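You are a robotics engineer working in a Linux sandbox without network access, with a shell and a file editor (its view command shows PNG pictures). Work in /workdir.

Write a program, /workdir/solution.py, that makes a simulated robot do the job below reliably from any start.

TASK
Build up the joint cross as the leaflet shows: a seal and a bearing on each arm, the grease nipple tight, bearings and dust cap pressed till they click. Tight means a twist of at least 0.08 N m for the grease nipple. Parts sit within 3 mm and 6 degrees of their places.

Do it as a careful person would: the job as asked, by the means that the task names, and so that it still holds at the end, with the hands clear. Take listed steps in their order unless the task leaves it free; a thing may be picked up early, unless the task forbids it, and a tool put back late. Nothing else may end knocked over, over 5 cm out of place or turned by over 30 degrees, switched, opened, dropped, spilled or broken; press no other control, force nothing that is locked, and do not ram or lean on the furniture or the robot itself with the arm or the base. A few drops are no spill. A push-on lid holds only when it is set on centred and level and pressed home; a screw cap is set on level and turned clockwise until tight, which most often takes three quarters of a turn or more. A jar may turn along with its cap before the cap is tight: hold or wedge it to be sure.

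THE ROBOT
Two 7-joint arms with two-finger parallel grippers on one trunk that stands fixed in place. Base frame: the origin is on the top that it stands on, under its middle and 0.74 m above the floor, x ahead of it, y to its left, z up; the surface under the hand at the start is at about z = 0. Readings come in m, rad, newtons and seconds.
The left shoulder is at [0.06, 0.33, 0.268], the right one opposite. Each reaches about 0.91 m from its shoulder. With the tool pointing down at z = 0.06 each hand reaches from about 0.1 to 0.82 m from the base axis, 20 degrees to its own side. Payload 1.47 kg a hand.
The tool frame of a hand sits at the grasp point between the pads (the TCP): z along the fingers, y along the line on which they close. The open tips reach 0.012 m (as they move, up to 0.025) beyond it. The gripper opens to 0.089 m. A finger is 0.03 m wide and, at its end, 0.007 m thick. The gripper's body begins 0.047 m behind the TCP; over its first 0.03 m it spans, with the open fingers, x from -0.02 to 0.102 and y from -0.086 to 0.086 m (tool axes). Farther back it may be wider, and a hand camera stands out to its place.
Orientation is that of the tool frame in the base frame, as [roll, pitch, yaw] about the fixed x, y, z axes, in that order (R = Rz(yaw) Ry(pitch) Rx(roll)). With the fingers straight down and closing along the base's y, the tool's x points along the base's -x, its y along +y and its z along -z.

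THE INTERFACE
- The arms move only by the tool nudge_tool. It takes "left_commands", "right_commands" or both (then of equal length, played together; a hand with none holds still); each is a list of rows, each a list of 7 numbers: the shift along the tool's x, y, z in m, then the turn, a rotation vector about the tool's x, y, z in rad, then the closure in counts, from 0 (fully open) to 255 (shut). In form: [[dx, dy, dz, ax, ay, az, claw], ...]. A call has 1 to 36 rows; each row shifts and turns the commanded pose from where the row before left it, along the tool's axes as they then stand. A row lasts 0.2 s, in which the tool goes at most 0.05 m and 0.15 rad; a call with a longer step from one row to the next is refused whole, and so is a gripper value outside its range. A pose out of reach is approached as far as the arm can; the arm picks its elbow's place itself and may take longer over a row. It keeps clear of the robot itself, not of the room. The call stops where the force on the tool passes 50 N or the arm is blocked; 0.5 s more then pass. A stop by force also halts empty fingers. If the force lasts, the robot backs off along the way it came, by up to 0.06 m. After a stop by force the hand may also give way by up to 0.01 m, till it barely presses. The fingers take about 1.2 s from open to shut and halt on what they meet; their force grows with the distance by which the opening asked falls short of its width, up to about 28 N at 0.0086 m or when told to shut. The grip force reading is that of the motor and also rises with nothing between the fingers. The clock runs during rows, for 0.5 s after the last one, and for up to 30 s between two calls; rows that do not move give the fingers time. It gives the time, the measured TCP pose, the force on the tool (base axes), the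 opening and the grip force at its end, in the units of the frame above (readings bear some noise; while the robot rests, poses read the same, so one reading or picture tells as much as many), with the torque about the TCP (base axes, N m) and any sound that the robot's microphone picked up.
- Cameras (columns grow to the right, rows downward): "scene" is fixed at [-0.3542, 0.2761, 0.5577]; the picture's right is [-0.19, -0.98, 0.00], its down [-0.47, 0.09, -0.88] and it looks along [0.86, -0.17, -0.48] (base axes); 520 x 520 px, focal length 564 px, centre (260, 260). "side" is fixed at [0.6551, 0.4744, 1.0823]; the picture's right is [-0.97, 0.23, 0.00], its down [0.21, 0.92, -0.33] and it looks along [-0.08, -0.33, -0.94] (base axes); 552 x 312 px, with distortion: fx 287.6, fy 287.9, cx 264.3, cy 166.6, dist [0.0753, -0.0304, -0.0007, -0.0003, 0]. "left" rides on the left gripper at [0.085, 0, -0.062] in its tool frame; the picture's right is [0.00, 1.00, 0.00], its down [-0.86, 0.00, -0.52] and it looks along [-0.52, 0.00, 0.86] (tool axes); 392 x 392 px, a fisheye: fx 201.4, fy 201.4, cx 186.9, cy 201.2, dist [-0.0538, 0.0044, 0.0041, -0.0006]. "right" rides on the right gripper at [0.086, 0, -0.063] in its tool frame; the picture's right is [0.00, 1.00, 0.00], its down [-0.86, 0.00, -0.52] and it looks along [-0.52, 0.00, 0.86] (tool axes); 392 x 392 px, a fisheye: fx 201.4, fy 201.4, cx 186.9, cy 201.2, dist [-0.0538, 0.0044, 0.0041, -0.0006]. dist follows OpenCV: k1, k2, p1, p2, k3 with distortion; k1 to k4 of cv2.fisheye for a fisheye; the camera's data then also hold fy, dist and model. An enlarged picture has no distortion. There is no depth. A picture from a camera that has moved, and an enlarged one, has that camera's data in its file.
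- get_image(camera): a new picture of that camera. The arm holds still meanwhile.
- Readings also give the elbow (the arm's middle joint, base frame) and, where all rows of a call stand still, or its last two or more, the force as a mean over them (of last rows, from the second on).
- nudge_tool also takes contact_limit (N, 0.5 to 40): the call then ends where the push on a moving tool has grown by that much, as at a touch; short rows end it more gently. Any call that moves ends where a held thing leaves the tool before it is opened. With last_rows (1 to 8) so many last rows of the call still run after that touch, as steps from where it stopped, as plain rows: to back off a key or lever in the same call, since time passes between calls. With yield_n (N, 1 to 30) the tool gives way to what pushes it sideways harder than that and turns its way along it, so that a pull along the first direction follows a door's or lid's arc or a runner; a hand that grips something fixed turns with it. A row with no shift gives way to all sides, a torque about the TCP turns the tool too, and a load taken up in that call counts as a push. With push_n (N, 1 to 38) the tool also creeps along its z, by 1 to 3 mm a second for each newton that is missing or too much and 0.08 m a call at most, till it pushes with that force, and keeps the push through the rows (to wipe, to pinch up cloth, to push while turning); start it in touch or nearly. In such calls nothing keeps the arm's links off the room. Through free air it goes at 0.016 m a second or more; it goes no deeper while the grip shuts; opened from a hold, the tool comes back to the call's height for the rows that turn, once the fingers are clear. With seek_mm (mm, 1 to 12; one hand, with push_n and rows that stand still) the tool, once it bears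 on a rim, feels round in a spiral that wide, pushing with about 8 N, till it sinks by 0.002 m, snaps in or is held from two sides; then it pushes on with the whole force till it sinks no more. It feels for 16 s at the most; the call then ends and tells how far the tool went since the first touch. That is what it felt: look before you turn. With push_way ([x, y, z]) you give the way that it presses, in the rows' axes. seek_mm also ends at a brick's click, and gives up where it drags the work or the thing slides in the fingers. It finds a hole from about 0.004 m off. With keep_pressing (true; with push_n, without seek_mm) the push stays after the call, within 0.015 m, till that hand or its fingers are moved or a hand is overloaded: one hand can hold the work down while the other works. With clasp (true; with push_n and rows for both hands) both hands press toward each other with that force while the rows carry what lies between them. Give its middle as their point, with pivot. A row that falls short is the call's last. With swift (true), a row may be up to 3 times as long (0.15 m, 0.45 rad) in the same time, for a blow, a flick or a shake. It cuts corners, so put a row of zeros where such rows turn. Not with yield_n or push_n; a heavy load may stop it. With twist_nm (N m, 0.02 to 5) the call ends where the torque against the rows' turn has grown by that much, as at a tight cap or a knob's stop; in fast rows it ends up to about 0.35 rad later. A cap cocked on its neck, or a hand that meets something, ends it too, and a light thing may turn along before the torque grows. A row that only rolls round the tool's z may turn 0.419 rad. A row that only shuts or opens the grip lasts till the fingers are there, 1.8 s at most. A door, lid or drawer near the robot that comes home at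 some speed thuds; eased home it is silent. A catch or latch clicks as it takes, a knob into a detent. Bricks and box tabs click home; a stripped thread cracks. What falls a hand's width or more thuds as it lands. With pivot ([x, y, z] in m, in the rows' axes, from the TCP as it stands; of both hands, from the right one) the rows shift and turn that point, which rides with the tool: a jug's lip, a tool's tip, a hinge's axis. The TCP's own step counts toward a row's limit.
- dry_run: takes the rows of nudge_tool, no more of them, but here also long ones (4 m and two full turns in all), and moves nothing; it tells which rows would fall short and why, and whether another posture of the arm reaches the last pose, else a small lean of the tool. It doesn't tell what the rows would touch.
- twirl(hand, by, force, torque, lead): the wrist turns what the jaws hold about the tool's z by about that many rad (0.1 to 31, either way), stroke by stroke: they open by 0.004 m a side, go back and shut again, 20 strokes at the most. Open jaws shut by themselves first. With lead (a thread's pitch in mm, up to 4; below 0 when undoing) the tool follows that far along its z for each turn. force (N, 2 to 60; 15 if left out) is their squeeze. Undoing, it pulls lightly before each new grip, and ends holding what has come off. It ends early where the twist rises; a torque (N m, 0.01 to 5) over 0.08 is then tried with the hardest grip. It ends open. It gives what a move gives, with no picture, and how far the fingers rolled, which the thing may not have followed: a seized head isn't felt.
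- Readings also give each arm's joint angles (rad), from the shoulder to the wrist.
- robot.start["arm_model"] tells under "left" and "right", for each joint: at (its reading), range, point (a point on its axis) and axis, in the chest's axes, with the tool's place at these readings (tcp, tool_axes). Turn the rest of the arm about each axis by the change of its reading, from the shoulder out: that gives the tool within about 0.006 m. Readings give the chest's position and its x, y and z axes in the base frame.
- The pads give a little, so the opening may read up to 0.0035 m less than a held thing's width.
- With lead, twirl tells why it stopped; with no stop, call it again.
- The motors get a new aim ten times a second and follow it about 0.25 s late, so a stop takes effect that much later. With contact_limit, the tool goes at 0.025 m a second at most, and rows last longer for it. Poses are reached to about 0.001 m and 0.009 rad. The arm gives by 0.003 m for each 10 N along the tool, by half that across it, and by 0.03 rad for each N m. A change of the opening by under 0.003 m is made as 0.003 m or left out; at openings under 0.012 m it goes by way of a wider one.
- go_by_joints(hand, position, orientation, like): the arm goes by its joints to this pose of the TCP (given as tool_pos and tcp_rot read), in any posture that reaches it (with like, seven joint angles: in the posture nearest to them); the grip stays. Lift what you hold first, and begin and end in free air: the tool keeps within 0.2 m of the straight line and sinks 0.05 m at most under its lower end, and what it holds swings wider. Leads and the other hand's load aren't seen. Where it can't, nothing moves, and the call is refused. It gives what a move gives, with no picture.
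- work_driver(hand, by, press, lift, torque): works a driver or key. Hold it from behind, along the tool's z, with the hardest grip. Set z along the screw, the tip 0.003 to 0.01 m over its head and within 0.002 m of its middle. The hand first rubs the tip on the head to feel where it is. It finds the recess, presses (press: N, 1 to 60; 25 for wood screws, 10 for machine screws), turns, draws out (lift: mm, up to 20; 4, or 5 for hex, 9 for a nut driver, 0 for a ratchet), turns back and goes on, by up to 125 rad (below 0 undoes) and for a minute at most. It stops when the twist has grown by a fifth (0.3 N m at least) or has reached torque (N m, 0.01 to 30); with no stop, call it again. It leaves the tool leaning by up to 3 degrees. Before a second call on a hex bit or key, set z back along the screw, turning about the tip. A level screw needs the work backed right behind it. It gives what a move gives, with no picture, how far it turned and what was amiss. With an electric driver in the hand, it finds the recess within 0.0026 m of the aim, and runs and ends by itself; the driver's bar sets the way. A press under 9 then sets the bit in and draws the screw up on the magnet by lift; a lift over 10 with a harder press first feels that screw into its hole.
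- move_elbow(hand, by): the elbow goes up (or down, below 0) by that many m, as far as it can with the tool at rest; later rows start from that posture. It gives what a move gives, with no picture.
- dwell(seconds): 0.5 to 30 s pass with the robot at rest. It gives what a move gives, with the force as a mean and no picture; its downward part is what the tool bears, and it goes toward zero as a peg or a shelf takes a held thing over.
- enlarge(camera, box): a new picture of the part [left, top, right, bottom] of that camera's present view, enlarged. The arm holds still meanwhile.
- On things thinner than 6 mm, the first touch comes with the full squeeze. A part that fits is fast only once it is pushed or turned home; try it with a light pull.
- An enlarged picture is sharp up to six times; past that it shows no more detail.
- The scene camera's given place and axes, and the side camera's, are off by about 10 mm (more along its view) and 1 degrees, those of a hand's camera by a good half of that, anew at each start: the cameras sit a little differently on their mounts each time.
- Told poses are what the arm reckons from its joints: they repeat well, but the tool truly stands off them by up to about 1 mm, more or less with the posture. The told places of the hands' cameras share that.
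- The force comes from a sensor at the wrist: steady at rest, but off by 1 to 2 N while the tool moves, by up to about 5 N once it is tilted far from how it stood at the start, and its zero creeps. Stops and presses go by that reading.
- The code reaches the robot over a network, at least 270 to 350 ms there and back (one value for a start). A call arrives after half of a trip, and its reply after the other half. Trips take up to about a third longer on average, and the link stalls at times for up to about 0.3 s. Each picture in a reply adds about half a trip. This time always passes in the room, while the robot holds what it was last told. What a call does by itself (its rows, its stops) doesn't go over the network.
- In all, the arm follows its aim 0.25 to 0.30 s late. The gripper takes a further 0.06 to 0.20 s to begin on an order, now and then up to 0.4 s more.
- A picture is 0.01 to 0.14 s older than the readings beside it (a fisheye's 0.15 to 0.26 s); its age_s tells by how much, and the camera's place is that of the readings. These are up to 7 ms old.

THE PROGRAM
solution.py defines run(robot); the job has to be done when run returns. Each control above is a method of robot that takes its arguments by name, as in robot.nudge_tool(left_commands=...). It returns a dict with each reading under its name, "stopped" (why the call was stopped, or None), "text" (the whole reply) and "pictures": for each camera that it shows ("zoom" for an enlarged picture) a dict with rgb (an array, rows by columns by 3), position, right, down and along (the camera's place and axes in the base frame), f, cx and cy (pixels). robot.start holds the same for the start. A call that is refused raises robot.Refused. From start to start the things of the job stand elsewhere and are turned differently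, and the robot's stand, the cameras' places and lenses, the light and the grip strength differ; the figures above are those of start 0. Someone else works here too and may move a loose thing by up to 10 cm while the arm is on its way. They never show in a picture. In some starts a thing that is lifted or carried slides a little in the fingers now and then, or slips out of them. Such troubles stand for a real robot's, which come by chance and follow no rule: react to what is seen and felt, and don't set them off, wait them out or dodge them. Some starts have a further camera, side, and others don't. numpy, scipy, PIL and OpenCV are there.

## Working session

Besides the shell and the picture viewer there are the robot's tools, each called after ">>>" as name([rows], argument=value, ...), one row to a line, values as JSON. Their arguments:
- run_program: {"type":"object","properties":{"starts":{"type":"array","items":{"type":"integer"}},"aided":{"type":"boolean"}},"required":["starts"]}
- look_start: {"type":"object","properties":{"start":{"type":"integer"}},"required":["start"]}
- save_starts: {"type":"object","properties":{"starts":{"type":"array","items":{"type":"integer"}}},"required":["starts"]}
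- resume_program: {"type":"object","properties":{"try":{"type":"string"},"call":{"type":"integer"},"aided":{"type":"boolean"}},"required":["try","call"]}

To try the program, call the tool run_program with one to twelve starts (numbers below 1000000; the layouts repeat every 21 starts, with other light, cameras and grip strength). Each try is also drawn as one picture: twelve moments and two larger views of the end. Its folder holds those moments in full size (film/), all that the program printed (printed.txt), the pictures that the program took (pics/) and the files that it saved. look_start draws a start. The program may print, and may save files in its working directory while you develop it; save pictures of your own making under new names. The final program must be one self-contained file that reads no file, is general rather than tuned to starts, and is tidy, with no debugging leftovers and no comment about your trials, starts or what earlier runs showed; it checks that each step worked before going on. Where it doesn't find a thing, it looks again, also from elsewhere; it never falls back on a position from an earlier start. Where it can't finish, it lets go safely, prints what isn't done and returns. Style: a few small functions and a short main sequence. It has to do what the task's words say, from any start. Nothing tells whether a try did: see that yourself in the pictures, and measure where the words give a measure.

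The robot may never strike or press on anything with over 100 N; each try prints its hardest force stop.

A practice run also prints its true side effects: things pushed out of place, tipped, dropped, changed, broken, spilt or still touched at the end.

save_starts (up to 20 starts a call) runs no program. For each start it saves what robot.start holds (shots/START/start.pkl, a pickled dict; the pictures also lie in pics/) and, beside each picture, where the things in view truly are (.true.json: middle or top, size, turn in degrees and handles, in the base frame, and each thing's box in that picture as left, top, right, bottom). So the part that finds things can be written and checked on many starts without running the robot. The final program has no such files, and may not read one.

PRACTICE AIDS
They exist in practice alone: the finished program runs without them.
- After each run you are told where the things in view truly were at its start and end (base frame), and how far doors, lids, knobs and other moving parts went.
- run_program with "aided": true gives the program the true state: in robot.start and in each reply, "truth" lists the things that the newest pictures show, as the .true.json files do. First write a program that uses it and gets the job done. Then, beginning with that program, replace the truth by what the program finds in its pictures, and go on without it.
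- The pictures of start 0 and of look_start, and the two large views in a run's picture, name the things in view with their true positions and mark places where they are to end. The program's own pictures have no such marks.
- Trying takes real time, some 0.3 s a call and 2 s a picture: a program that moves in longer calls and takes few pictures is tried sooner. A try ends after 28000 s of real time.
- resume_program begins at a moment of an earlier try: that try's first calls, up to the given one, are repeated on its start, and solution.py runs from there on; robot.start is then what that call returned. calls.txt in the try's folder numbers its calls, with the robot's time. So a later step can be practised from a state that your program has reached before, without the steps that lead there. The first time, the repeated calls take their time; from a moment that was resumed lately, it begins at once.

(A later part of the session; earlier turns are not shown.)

View /workdir/dev/t.png

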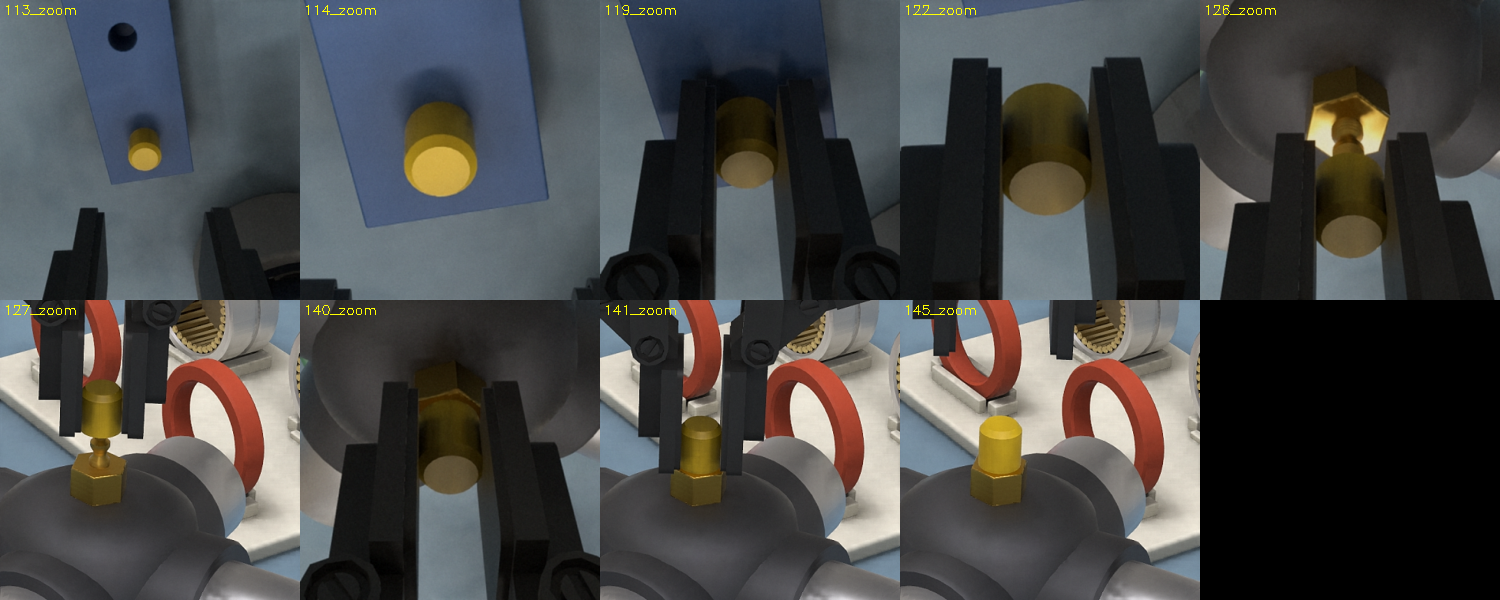

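```bash
cd /workdir; ls; ls src dev runs shots
```

```text
dev
pics
runs
shots
solution.py
src
start0
dev:
base0.py
capfit.py
caps.py
carve.py
col.py
dims.py
e1.py
e2.py
e3.py
e4.py
e5.py
e6.py
e7.py
e8.py
e9.py
fake.py
fit0.py
geo2.py
geo3.py
geo4.py
geo_cross.py
k1.py
kin0.py
lib.py
m0.png
m12.png
m16.png
m4.png
m8.png
mast.py
mk.sh
mont.py
mont2.py
quiet.py
room0.py
side.png
t.png
tile.py
x0.py

runs:
002_start3
003_start0
004_start0
005_start0
006_start0
007_start0
008_start0
009_start0
010_start0
011_start0
012_start0
013_start0
014_start0

shots:
0
1
10
11
12
13
14
15
16
17
18
19
2
3
4
5
6
7
8
9

src:
a_geometry.py
b_kinematics.py
c_vision.py
d_arm.py
e_parts.py
```

```bash
cd /workdir; cat src/a_geometry.py src/b_kinematics.py
```

```text
"""Builds up a joint cross: four seals, four bearings, the grease nipple and its dust cap.

Poses are 4 x 4 matrices in the base frame. A round part's own z is its axis, pointing the way
that it goes on. Things are found coarsely by their colours and then measured by their edges.
"""
from itertools import product

import cv2
import numpy as np
from numpy.linalg import inv, norm
from scipy.optimize import least_squares
from scipy.sparse.csgraph import dijkstra
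from scipy.spatial.distance import cdist
from scipy.spatial.transform import Rotation

X, Y, Z = np.eye(3)


class Trouble(Exception):
    """A step didn't work and may be tried again."""


# ---------------------------------------------------------------- geometry

def unit(v):
    return v / np.maximum(norm(v, axis=-1, keepdims=True), 1e-12)


def heading(angle):
    return np.array([np.cos(angle), np.sin(angle), 0.0])


def pose(place=(0, 0, 0), turn=(0, 0, 0)):
    T = np.eye(4)
    T[:3, :3], T[:3, 3] = Rotation.from_rotvec(turn).as_matrix(), place
    return T


def frame(place, z, x):
    """The pose with this z axis whose x axis is as near to x as it can be."""
    T, y = pose(place), unit(np.cross(z, x))
    T[:3, :3] = np.c_[np.cross(y, unit(z)), y, unit(z)]
    return T


def shifted(T, by):
    return pose(by) @ T


def turn_of(T):
    return Rotation.from_matrix(T[:3, :3]).as_rotvec()


def carry(T, points):
    return points @ np.swapaxes(T[..., :3, :3], -1, -2) + T[..., None, :3, 3]


def chain(*nodes, gap):
    """Points along a polyline, at most `gap` apart. Further columns are interpolated too."""
    nodes = np.array(nodes, float)
    legs = [np.linspace(a, b, int(norm((b - a)[:3]) / gap) + 1, endpoint=False) for a, b in zip(nodes, nodes[1:])]
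    return np.vstack(legs + [nodes[-1]])


def solid(T, *half):
    """A box (three half sizes), a cylinder along z (radius, half length) or a ball (radius)."""
    return T, half


def placed(T, solids):
    return [(T @ S, half) for S, half in solids]


def distance(solids, points, horizon=0.12):
    """Signed distance from each point to the nearest solid, capped at the horizon."""
    flat = points.reshape(-1, 3)
    out = np.full(len(flat), horizon)
    square = (flat ** 2).sum(1)
    for T, half in solids:
        middle = T[:3, 3]
        near = np.nonzero(square - 2 * flat @ middle + middle @ middle < (norm(half) + horizon) ** 2)[0]
        if len(near):
            d = np.abs((flat[near] - middle) @ T[:3, :3]).T
            if len(half) < 3:
                d = np.array([np.hypot(d[0], d[1]), d[2]] if len(half) == 2 else [norm(d, axis=0)])
            d = d - np.array(half)[:, None]
            out[near] = np.minimum(out[near], norm(np.maximum(d, 0), axis=0) + np.minimum(d.max(0), 0))
    return out.reshape(points.shape[:-1])


# ---------------------------------------------------------------- the arms' kinematics and bulk

# The right arm, in modified DH terms (a, alpha, d). The left one is its mirror image.
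LINKS = [pose([a, 0, 0], [np.radians(alpha), 0, 0]) @ pose([0, 0, d]) for a, alpha, d in (
    (0, 0, .268), (0, -90, 0), (0, 90, .293), (.0525, 90, 0), (.0775, 90, .3425), (0, 90, 0), (.076, -90, .097))]
SENSE = np.array([1, 1, 1, -1, 1, 1, 1])
LOWEST = np.array([-3.0, -1.95, -3.0, 0.42, -3.0, -1.55, -2.97])
HIGHEST = np.array([3.0, 2.0, 3.0, 3.05, 3.0, 3.0, 2.97])
SHOULDER = np.array([.06, -.33, .268])
MIRROR = {'right': np.eye(4), 'left': np.diag([1., -1, 1, 1])}
LINK_BALLS = [chain(*nodes, gap=.05) for nodes in (
    [(0, 0, -.21, .055), (0, 0, 0, .055), (0, .068, 0, .055)],
    [(0, 0, .07, .057), (0, -.11, .068, .057), (0, -.11, 0, .057), (0, -.19, 0, .057)],
    [(0, 0, -.1, .052), (.052, .02, 0, .052), (.05, -.07, 0, .052)],
    [(0, 0, .066, .054), (.08, -.074, .065, .054), (.078, -.08, 0, .054), (.0775, -.18, 0, .054)],
    [(0, 0, -.17, .048), (0, .042, -.12, .04), (0, .068, -.065, .037), (0, .058, 0, .043)],
    [(0, 0, -.05, .046), (0, 0, .01, .049), (.076, -.005, 0, .047), (.076, .08, 0, .046)])]
MAST = [solid(pose([0, 0, .04]), .048, .04), solid(pose([-.03, 0, .09]), .092, .025, .012),
        solid(pose([-.015, 0, .1], -.32 * Y) @ pose(.45 * Z), .024, .45), solid(pose([-.3, 0, .93]), .07, .1, .06)]
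OPEN = .0887


def tip_reach(width):
    """How far the finger tips stand beyond the TCP at this opening."""
    return np.sqrt(.055 ** 2 - (width / 2 - .009) ** 2) - .0299


def hand_balls(width):
    """The gripper and its camera as balls (x, y, z, radius) in the tool frame."""
    tip, half = tip_reach(width), width / 2
    finger = [(x, half + r, tip - back, r) for back, r, n in ((.0035, .0035, 5), (.01, .0035, 5), (.019, .006, 3), (.03, .007, 3))
              for x in np.linspace(r - .015, .015 - r, n)]
    finger += [(0, half + .014, tip - .043, .018), (0, half + .026, tip - .062, .019), (0, .047 + half / 2, -.07, .019),
               (0, .02, -.07, .029)]
    body = [(0, 0, -.1, .043), (0, 0, -.13, .046), (.086, 0, -.064, .028), (.07, 0, -.1, .024), (.05, 0, -.125, .022),
            (-.045, 0, -.11, .018)]
    return np.vstack([finger, np.multiply(finger, [1, -1, 1, 1]), body])


def link_poses(q):
    """Poses of the right arm's seven links and of its tool, for rows of joint angles."""
    angles = np.atleast_2d(q) * SENSE + np.pi * (SENSE < 0)
    T, spin, out = pose(SHOULDER * [1, 1, 0]), np.tile(np.eye(4), (len(angles), 1, 1)), []
    for link, c, s in zip(LINKS, np.cos(angles.T), np.sin(angles.T)):
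        spin[:, 0, 0], spin[:, 0, 1], spin[:, 1, 0], spin[:, 1, 1] = c, -s, s, c
        T = T @ link @ spin
        out.append(T)
    return out + [T @ pose(.15 * Z)]


def tool_poses(side, q):
    return MIRROR[side] @ link_poses(q)[-1] @ MIRROR[side]


def arm_balls(side, q, hand):
    """Middles (one set for each row of angles) and radii of the balls that cover an arm."""
    T, M = link_poses(q), MIRROR[side]
    middles = [carry(M @ link, balls[:, :3]) for link, balls in zip(T, LINK_BALLS)] + [carry(M @ T[-1] @ M, hand[:, :3])]
    return np.concatenate(middles, 1), np.concatenate([balls[:, 3] for balls in LINK_BALLS + [hand]])


def clearance(side, q, hand, solids, finesse=1):
    """For each row of angles, the least gap between the arm and the bench, the solids or itself.

    The finger tips' gaps count `finesse` times their size.
    """
    middles, radii = arm_balls(side, q, hand)
    gaps = np.minimum(distance(solids, middles[:, 5:]), middles[:, 5:, 2]) - radii[5:]
    link = np.repeat(np.arange(7), [len(balls) for balls in LINK_BALLS + [hand]])
    bulky = (radii > .015)
    i, j = np.nonzero(bulky & (link >= 5) & (link - link[:, None] >= 3))
    own = norm(middles[:, i] - middles[:, j], axis=2) - radii[i] - radii[j]
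    return np.minimum((gaps * np.where(bulky, 1, finesse)[5:]).min(1), own.min(1))


def reach(side, goals, q, rounds=18):
    """Joint angles near q for each goal, with the elbow's joint kept, and whether they reach it."""
    goals, q, free = MIRROR[side] @ goals @ MIRROR[side], np.array(q, float), [0, 1, 3, 4, 5]
    for step in range(rounds + 1):
        T = link_poses(q)
        place, way = T[-1][:, :3, 3], T[-1][:, :3, 2]
        miss = np.c_[goals[:, :3, 3] - place, .25 * (goals[:, :3, 2] - way)]
        if step == rounds:
            break
        axes = np.stack([T[j][:, :3, 2] * SENSE[j] for j in free], 1)
        levers = place[:, None] - np.stack([T[j][:, :3, 3] for j in free], 1)
        J = np.concatenate([np.cross(axes, levers), .25 * np.cross(axes, way[:, None])], 2)
        move = np.linalg.solve(J @ J.transpose(0, 2, 1) + 1e-4 * np.eye(5), J @ miss[..., None])[..., 0]
        q[:, free] += move / np.maximum(1, 2 * np.abs(move).max(1, keepdims=True))
        q[:, :6] = np.clip(q[:, :6], LOWEST[:6], HIGHEST[:6])
    across = np.einsum('ni,nij->jn', goals[:, :3, 0], T[-1][:, :3, :2])
    q[:, 6] = (q[:, 6] + np.arctan2(across[1], across[0]) + np.pi) % (2 * np.pi) - np.pi
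    return q, (norm(miss, axis=1) < 5e-4) & (np.abs(q[:, 6]) < HIGHEST[6])


def postures(side, goals):
    """Many postures for each goal: the goals' indices and the joint angles."""
    shapes = np.array(list(product([0, -.35, .35, -.75, .75], [(0, 1.3), (1.5, 1.3), (-1.5, 1.3), (0, -.5)])), object)
    index = np.repeat(np.arange(len(goals)), len(shapes))
    wrist = carry(MIRROR[side], goals[index, :3, 3] - .2 * goals[index, :3, 2]) - SHOULDER
    far = np.hypot(wrist[:, 0], wrist[:, 1])
    elbow, (roll, bend) = np.tile(shapes[:, 0], len(goals)).astype(float), np.tile(np.stack(shapes[:, 1]), (len(goals), 1)).T
    seeds = np.c_[np.arctan2(wrist[:, 1], wrist[:, 0]) - elbow, 2 * far - .7, elbow, 3.2 - 3 * far, roll, bend, 0 * far]
    q, ok = reach(side, goals[index], np.clip(seeds, LOWEST, HIGHEST))
    index, q = index[ok], q[ok]
    single = np.unique(np.c_[index, np.round(q * 4)], axis=0, return_index=True)[1]
    return index[single], q[single]


def route(side, start, goal, hand, solids, margin=.025):
    """Joint angles to pass through from start to goal (a lazy road map), or None."""
    weight = np.array([1, 1, .8, .8, .4, .4, .2])
    ends = np.array([start, goal])
    tight = clearance(side, ends, hand, solids) - .002

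    def free(q):
        wanted = np.minimum(margin, (tight + .05 * cdist(q * weight, ends * weight)).min(1))
        return clearance(side, q, hand, solids) >= wanted

    random, nodes, judged = np.random.default_rng(0), ends, {}
    for spread in (0, .25, .45, .8):
        if spread:
            along = random.uniform(-.2, 1.2, (300, 1)).clip(0, 1)
            new = start + along * (goal - start) + random.normal(size=(300, 7)) * spread * random.uniform(.2, 1.3, (300, 1))
            new = np.clip(new, LOWEST, HIGHEST)
            nodes = np.vstack([nodes, new[free(new)][:120]])
        cost = cdist(nodes * weight, nodes * weight) + .05
        for _ in range(150):
            for (i, j), ok in judged.items():
                cost[i, j] = cost[j, i] = cost[i, j] if ok else np.inf
            before = dijkstra(cost, indices=1, return_predecessors=True)[1]
            if before[0] < 0:
                break
            path = [0]
            while path[-1] != 1:
                path.append(before[path[-1]])
            for i, j in set(zip(path, path[1:])) - set(judged):
                judged[i, j] = free(np.linspace(nodes[i], nodes[j], int(cost[i, j] / .025) + 2)).all()
            if all(judged[leg] for leg in zip(path, path[1:])):
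                return nodes[path]
    return None


def ways(side, paths, hand, solids):
    """Postures in which an arm can follow each path (a row of poses): index, first angles, cost."""
    paths = np.array(paths)
    index, q = postures(side, paths[:, -1])
    gap, strain = np.full(len(q), .035), np.zeros(len(q))
    for goals in paths.transpose(1, 0, 2, 3)[::-1]:
        if not len(q):
            break
        new, ok = reach(side, goals[index], q, rounds=7)
        gap = np.minimum(gap, clearance(side, new, hand, solids, finesse=6))
        strain = np.maximum(strain, np.maximum(.8 - new[:, 3], 0) + np.maximum(.35 - np.abs(new[:, 5]), 0))
        ok &= (np.abs(new - q).max(1) < .9) & (gap > .003)
        index, q, gap, strain = index[ok], new[ok], gap[ok], strain[ok]
    return index, q, 40 * (.035 - gap) + strain + .4 * np.abs(q[:, 2]) + .1 * np.abs(q[:, 4]) + .3 * (q[:, 5] < 0)
```

```bash
cd /workdir; cat src/c_vision.py src/d_arm.py src/e_parts.py
```

```text
# ---------------------------------------------------------------- seeing

MOUNT = frame([.0855, 0, -.0625], [-.5175, 0, .8557], Y)
BENCH, BLUE, GREEN, RED, YELLOW, PALE, DARK, SAND = range(8)


def ramp(value, width):
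    return np.clip(.5 + value / width, 0, 1)


class View:
    """A picture with its camera. One from a hand camera is placed by the tool's pose and the mount."""

    def __init__(self, picture, arm=None):
        self.data, self.arm = picture, arm
        self.light = cv2.GaussianBlur(picture['rgb'].astype('f4'), (0, 0), .7) + 10
        self.size = np.array(self.light.shape[1::-1])
        self.depth, self.classes, self.fingers = np.full(self.light.shape[:2], 9, 'f4'), None, []
        if arm:
            self.tool, tip, side = arm.pose, tip_reach(arm.width), arm.width / 2
            self.fingers = placed(arm.pose, [solid(pose([0, s * (side + .0065), tip - .04]), .016, .007, .041) for s in (1, -1)])

    def camera(self):
        return self.tool @ self.arm.mount if self.arm else frame(self.data['position'], self.data['along'], self.data['right'])

    def project(self, points, camera=None):
        """Pixels of the points, and their distances (infinite for those outside the picture)."""
        data, camera = self.data, self.camera() if camera is None else camera
        v = (points - camera[:3, 3]) @ camera[:3, :3]
        off = np.maximum(np.hypot(v[..., 0], v[..., 1]), 1e-9)
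        angle, k = np.arctan2(off, v[..., 2]), data.get('dist', (0, 0))
        r = angle if data.get('model') == 'fisheye' else np.tan(np.minimum(angle, 1.1))
        pixels = v[..., :2] * (data['f'] * r * (1 + k[0] * r ** 2 + k[1] * r ** 4) / off)[..., None] + [data['cx'] - .5, data['cy'] - .5]
        inside = (angle < 1.0) & ((pixels > 2) & (pixels < self.size - 3)).all(-1)
        return pixels, np.where(inside, np.hypot(off, v[..., 2]), np.inf)

    def hide(self, middles, radii):
        """Marks what lies behind these balls as unseen."""
        far = norm(middles - self.camera()[:3, 3], axis=1)
        ahead = (middles - self.camera()[:3, 3]) @ self.camera()[:3, 2] > .3 * far
        for pixel, d, r in zip(self.project(middles[ahead])[0], far[ahead], radii[ahead]):
            if d > 1.2 * r:
                cover = np.full_like(self.depth, 9)
                cv2.circle(cover, pixel.astype(int).tolist(), int(self.data['f'] * np.arcsin(r / d)) + 2, d, -1)
                np.minimum(self.depth, cover, out=self.depth)

    def colours(self):
        """How much each pixel is of each colour class, judged against the bench's own blue."""
        if self.classes is None:
            r, g, b = np.moveaxis(np.log(self.light), -1, 0)
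            tint = np.dstack([r - g, b - g, g])
            bluish = tint[(b - r > .09) & (g - r > .05) & (b - g > -.03) & (g > 4.3)]
            bench = np.median(bluish, 0) if len(bluish) > 500 else [-.16, .1, 4.9]
            u, v, light = np.moveaxis(tint - np.float32(bench), -1, 0)
            self.classes = np.dstack([
                ramp(.11 - np.hypot(u, v), .07) * ramp(light + .6, .3), ramp(v - u - .22, .2) * ramp(v - .08, .1),
                ramp(-u - v - .25, .2) * ramp(.08 - u, .1), ramp(u + .45 * v - .28, .2),
                ramp(-v - .62, .2) * ramp(.28 - u - .45 * v, .2) * ramp(u - .1, .1),
                ramp(u - .1, .08) * ramp(light + .1, .3), ramp(-light - .5, .4), ramp(u - v - .62, .2) * ramp(light + .1, .3)])
        return self.classes


def marks(colour, weight, points):
    """Points of a thing at which a colour is expected (or, with a weight below 0, is not)."""
    points = np.reshape(points, (-1, 3))
    return np.c_[points, np.full(len(points), colour), np.full(len(points), weight / len(points))]


def grid(xs, ys, zs):
    return np.array(list(product(*map(np.atleast_1d, (xs, ys, zs)))), float)


def likeness(views, pattern, poses):
    """How well the views show a pattern of marks at each pose: at most the sum of its good weights."""
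    points, colour = carry(poses, pattern[:, :3]), pattern[:, 3].astype(int)
    total, seen = 0, .3
    for view in views:
        pixels, far = view.project(points)
        column, row = np.moveaxis(np.clip(pixels + .5, 0, view.size - 1).astype(int), -1, 0)
        weight = (far < view.depth[row, column]) * np.minimum(1 / far ** 2, 12)
        total, seen = total + weight * view.colours()[row, column, colour], seen + weight
    return total / seen @ pattern[:, 4]


def search(views, pattern, places, step, turns=24, rest=np.eye(4)):
    """The pose on the bench, near one of the places, at which the pattern fits best, and its likeness."""
    def poses(tried):
        T = np.tile(np.eye(4), (len(tried), 1, 1))
        T[:, :3, :3], T[:, :2, 3] = Rotation.from_rotvec(tried[:, 2:] * Z).as_matrix(), tried[:, :2]
        return T @ rest

    if not len(places):
        return rest, -1
    random, spread = np.random.default_rng(0), np.array([step, step, 2 * np.pi / turns])
    tried = np.c_[np.repeat(np.array(places)[:, :2], turns, 0), np.tile(np.arange(turns) * spread[2], len(places))]
    for shrink in (.5, .35, .2, .1, .05, 0):
        scores = np.concatenate([likeness(views, pattern, poses(part))
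                                 for part in np.array_split(tried, len(tried) * len(pattern) // 200000 + 1)])
        best = tried[np.argsort(-scores)[:30]]
        tried = np.vstack([best, np.repeat(best, 20, 0) + random.normal(size=(20 * len(best), 3)) * spread * shrink])
    return poses(best[:1])[0], scores.max()


class Turned:
    """A turned body for edge fitting: a closed profile of (radius, z) points swept round z."""

    def __init__(self, profile, facets=36, at=np.eye(4), scale=(1, 1, 1), smooth=False, edges=True):
        profile, self.facets = np.array(profile, float), facets
        self.to_own = inv(at @ np.diag([*scale, 1]))
        self.cell = np.ptp(profile, axis=0) / 100
        self.corner = profile.min(0) - 5 * self.cell
        section = cv2.fillPoly(np.zeros((111, 111), 'u1'), [np.round((profile - self.corner) / self.cell).astype('i4')], 1)
        self.section = cv2.erode(section, np.ones((3, 3), 'u1')) > 0
        around = np.array([heading((k + .5) * 2 * np.pi / facets) for k in range(facets)])
        mesh = carry(inv(self.to_own), profile[:, :1, None] * around + profile[:, 1:, None] * Z)
        along, across = np.roll(mesh, -1, 0) - mesh, np.roll(mesh, -1, 1) - mesh
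        normals = unit(np.cross(across + np.roll(across, -1, 0), along))
        self.edges = np.zeros((0, 13))
        for i, k, (way, leg, sharp) in product(range(len(profile) * edges), range(facets), ((0, across, not smooth), (1, along, facets < 9))):
            length, other = norm(leg[i, k]), normals[i, k - 1] if way else normals[i - 1, k]
            if length > 1e-4 and profile[i, 0] + way * profile[(i + 1) % len(profile), 0] > 0:
                n = min(int(length / .003) + 1, 14)
                points = mesh[i, k] + np.outer(np.arange(n) + .5, leg[i, k] / n)
                self.edges = np.vstack([self.edges, np.c_[points, np.tile(np.r_[unit(leg[i, k]), normals[i, k], other, sharp], (n, 1))]])

    def contains(self, points):
        x, y, z = np.moveaxis(carry(self.to_own, points), -1, 0)
        half = np.pi / self.facets
        radius = np.hypot(x, y) * np.cos((np.arctan2(y, x) + half) % (2 * half) - half) / np.cos(half)
        i, j = np.moveaxis(np.clip(np.round((np.stack([radius, z], -1) - self.corner) / self.cell), 0, 110).astype(int), -1, 0)
        return self.section[j, i]


def outline(model, T, view, camera, blockers):
    """Points and tangents, in the model's frame, of the creases and silhouettes that a view shows."""
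    edges, eye = np.vstack([body.edges for body in model]), carry(inv(T), camera[None, :3, 3])[0]
    ray = unit(eye - edges[:, :3])
    one, two = (edges[:, 6:9] * ray).sum(1) > 0, (edges[:, 9:12] * ray).sum(1) > 0
    keep = ((one != two) | (one & two & (edges[:, 12] > 0))) & (np.abs((edges[:, 3:6] * ray).sum(1)) < .96)
    edges, ray = edges[keep], ray[keep]
    sight = edges[:, None, :3] + ray[:, None] * np.r_[.0012, .0025, .004:.1:.0025][:, None]
    hidden = distance(view.fingers + list(blockers), carry(T, sight), .001) < 0
    for body in model:
        hidden |= body.contains(sight)
    edges = edges[~hidden.any(1) & (carry(T, edges[:, :3])[:, 2] > -.001)]
    edges = edges[np.isfinite(view.project(carry(T, edges[:, :3]), camera)[1])]
    return edges[:, :3], edges[:, 3:6]


def nearest_edges(view, camera, points, tangents, span):
    """For each point: the pixel of the likeliest edge within `span` m, the normal, the strength, the scale."""
    pixels, far = view.project(points, camera)
    along = unit(view.project(points + 1e-4 * tangents, camera)[0] - pixels)
    normal, scale = along[:, ::-1] * [-1, 1], view.data['f'] / np.median(far)
    span = max(span * scale, 1.6)
    steps = np.arange(-int(2 * span) - 3, int(2 * span) + 4) / 2
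    line = (pixels[:, None] + normal[:, None] * steps[:, None]).astype('f4')
    profile = sum(cv2.remap(view.light, line + np.float32(k * along[:, None]), None, cv2.INTER_LINEAR,
                            borderMode=cv2.BORDER_REPLICATE) for k in (-1.5, 0, 1.5)) / 3
    slope = norm(profile[:, 2:] - profile[:, :-2], axis=2) / profile.mean((1, 2))[:, None]
    peaks = slope[:, 1:-1] * (slope[:, 1:-1] >= np.maximum(slope[:, 2:], slope[:, :-2]))
    best, each = np.argmax(np.sqrt(peaks) * np.exp(-.6 * (steps[2:-2] / span) ** 2), 1), np.arange(len(points))
    a, b, c = (slope[each, best + k] for k in range(3))
    shift = steps[2:-2][best] + np.clip(.25 * (a - c) / np.minimum(a - 2 * b + c, -1e-6), -.5, .5)
    return pixels + normal * shift[:, None], normal, np.clip((peaks[each, best] - .025) / .08, 0, 1), scale


def fit(model, T, views, slack, blockers=(), mount_slack=0, spans=(.003, .002, .0012, .0007, .0005)):
    """Moves a model, by about `slack` along and round its own axes, till its edges lie on those seen.

    With `mount_slack`, the hand camera's mount is moved too. Gives the pose, the mount's change and
    the share of the outline that was found.
    """
    prior = np.r_[slack, np.zeros(6) + mount_slack]
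    free, x, found = prior > 0, np.zeros(12), 0

    def unpack(values):
        x[free] = values * prior[free]
        return T @ pose(x[:3], x[3:6]), pose(x[6:9], x[9:])

    def misses(values):
        place, change = unpack(values)
        return np.concatenate([((view.project(carry(place, points), view.camera() @ change)[0] - pixels) * normal).sum(1)
                               * weight / max(1, .0002 * scale) for view, points, pixels, normal, weight, scale in seen] + [values])

    values = np.zeros(free.sum())
    for span in spans:
        (place, change), seen = unpack(values), []
        for view in views:
            points, tangents = outline(model, place, view, view.camera() @ change, blockers)
            if len(points) > 5:
                seen.append((view, points, *nearest_edges(view, view.camera() @ change, carry(place, points), tangents @ place[:3, :3].T, span)))
        if not seen:
            break
        result = least_squares(misses, values, loss='cauchy', f_scale=max(.5, span / .001), max_nfev=10)
        values, weight = result.x, np.concatenate([item[4] for item in seen])
        found = np.mean((np.abs(result.fun[:len(weight)]) < 1.2 * weight) * np.minimum(2 * weight, 1))
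    return *unpack(values), found


# ---------------------------------------------------------------- moving an arm

class Arm:
    """One arm with its latest readings. `aim` is the pose that it was last told to hold."""

    def __init__(self, robot, side):
        self.robot, self.side = robot, side
        self.claw, self.load, self.mount, self.calibrated = 0, np.zeros((0, 4)), MOUNT, False
        self.read(robot.start)
        self.aim = self.pose

    def read(self, reply):
        def reading(name):
            return np.array(reply[f'{self.side}_{name}'], float)

        self.pose = pose(reading('tool_pos'), Rotation.from_euler('xyz', reading('tcp_rot')).as_rotvec())
        self.q, self.width = reading('joint angles'), float(reading('grip_width'))
        self.force, self.torque = reading('wrist_force'), reading('wrist_torque')
        self.stopped, self.heard, self.text = reply.get('stopped'), reply.get('heard') or '', reply.get('text', '')

    def hand(self, width=None):
        return np.vstack([hand_balls(self.width if width is None else width), self.load])

    def solids(self, pad=0.0):
        middles, radii = arm_balls(self.side, self.q, self.hand())
        return [solid(pose(middle), radius + pad) for middle, radius in zip(middles[0], radii) if radius > .0065]

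    def rows(self, steps, **options):
        rows = [[*map(float, step), self.claw] for step in steps]
        self.read(self.robot.nudge_tool(**{self.side + '_commands': rows}, **options))
        if self.stopped or 'push_n' in options or 'yield_n' in options or 'out of reach' in self.text:
            self.aim = self.pose

    def slide(self, goal, step=.02, rest=0, **options):
        """Goes straight to the goal. Tells whether it got there with no stop."""
        start, shift, turn = self.aim, goal[:3, 3] - self.aim[:3, 3], turn_of(inv(self.aim) @ goal)
        n = min(int(max(norm(shift) / step, norm(turn) / .12)) + 1, 36 - rest)
        steps = [np.r_[shift / n @ (start @ pose(turn=turn * i / n))[:3, :3], turn / n] for i in range(n)]
        self.aim = goal
        self.rows(steps + [np.zeros(6)] * rest, **options)
        return not self.stopped and norm(self.pose[:3, 3] - goal[:3, 3]) < .008

    def settle(self, goal):
        """Comes to rest at a pose in free air, and makes up for what the aim is off by."""
        for _ in range(3):
            self.slide(goal, rest=2)
            miss = inv(self.pose) @ goal
            if norm(miss[:3, 3]) < .0008 and norm(turn_of(miss)) < .012:
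                break
            self.aim = self.pose

    def rest(self):
        self.read(self.robot.dwell(seconds=.6))

    def grip(self, width):
        self.claw = int(np.clip(round(255 * (1 - width / OPEN)), 0, 255))
        self.rows([np.zeros(6)])

    def swing(self, q):
        """Goes by the joints to a posture, in stages short enough to keep to the way checked."""
        stages = np.linspace(self.q, q, 9)
        way = tool_poses(self.side, stages)
        bulge = norm(way[:, :3, 3] - np.linspace(way[0, :3, 3], way[-1, :3, 3], 9), axis=1).max()
        if bulge > .045 or np.abs(q - self.q)[:6].max() > 1.5:
            self.swing(stages[4])
            return self.swing(q)
        self.read(self.robot.go_by_joints(
            hand=self.side, position=way[-1, :3, 3].tolist(), like=q.tolist(),
            orientation=Rotation.from_matrix(way[-1, :3, :3]).as_euler('xyz').tolist()))
        self.aim = self.pose if self.stopped else way[-1]
        if self.stopped:
            raise Trouble(f'the {self.side} arm was stopped on its way')


# ---------------------------------------------------------------- the things of the job

def rod(radius, low, high, **how):
    return Turned([(0, low), (radius, low), (radius, high), (0, high)], **how)


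def block(length, width, low, high, **how):
    return rod(.5 ** .5, low, high, facets=4, scale=(length, width, 1), **how)


def loop(radius, z, n=16):
    return np.array([radius * heading(2 * np.pi * k / n) + z * Z for k in range(n)])


AXIS_Z, TOP_Z = .078, .1123
TRUNNIONS = [frame(AXIS_Z * Z, -heading(np.pi / 4 + k * np.pi / 2), Z) for k in range(4)]
CROSS = [Turned([(0, -.0754), (.0186, -.0754), (.0207, -.0733), (.0207, -.046), (.0263, -.046), (.0263, -.005), (0, -.005)], at=T)
         for T in TRUNNIONS]
CROSS += [block(.15, .15, 0, .0095), rod(.0052, .105, TOP_Z, facets=20), rod(.025, .01, .05, edges=False),
          Turned([(.041 * np.sin(a), AXIS_Z - .0335 * np.cos(a)) for a in np.linspace(0, np.pi, 12)], edges=False)]
SEAL = [Turned([(.0224, -.005), (.0283, -.005), (.0283, .005), (.0224, .005)])]
BEARING = [Turned([(0, -.0133), (.0298, -.0133), (.0298, -.003), (.0298, .0133), (.0251, .0133), (0, .0133)])]
NIPPLE = [rod(.0098, -.0051, .0051, facets=6), Turned([(0, .002), (.00475, .002), (.00475, .0123), (.0037, .0133), (0, .0133)], 24),
          Turned([(0, -.0156), (.0018, -.0156), (.0033, -.0138), (.0031, -.012), (.0021, -.0102), (.0024, -.0085), (.004, -.006),
                  (0, -.004)], 24, smooth=True)]
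CAP = [rod(.007, -.0075, .0075, facets=24)]
HOLDER = [block(.09, .04, 0, .026)]
```

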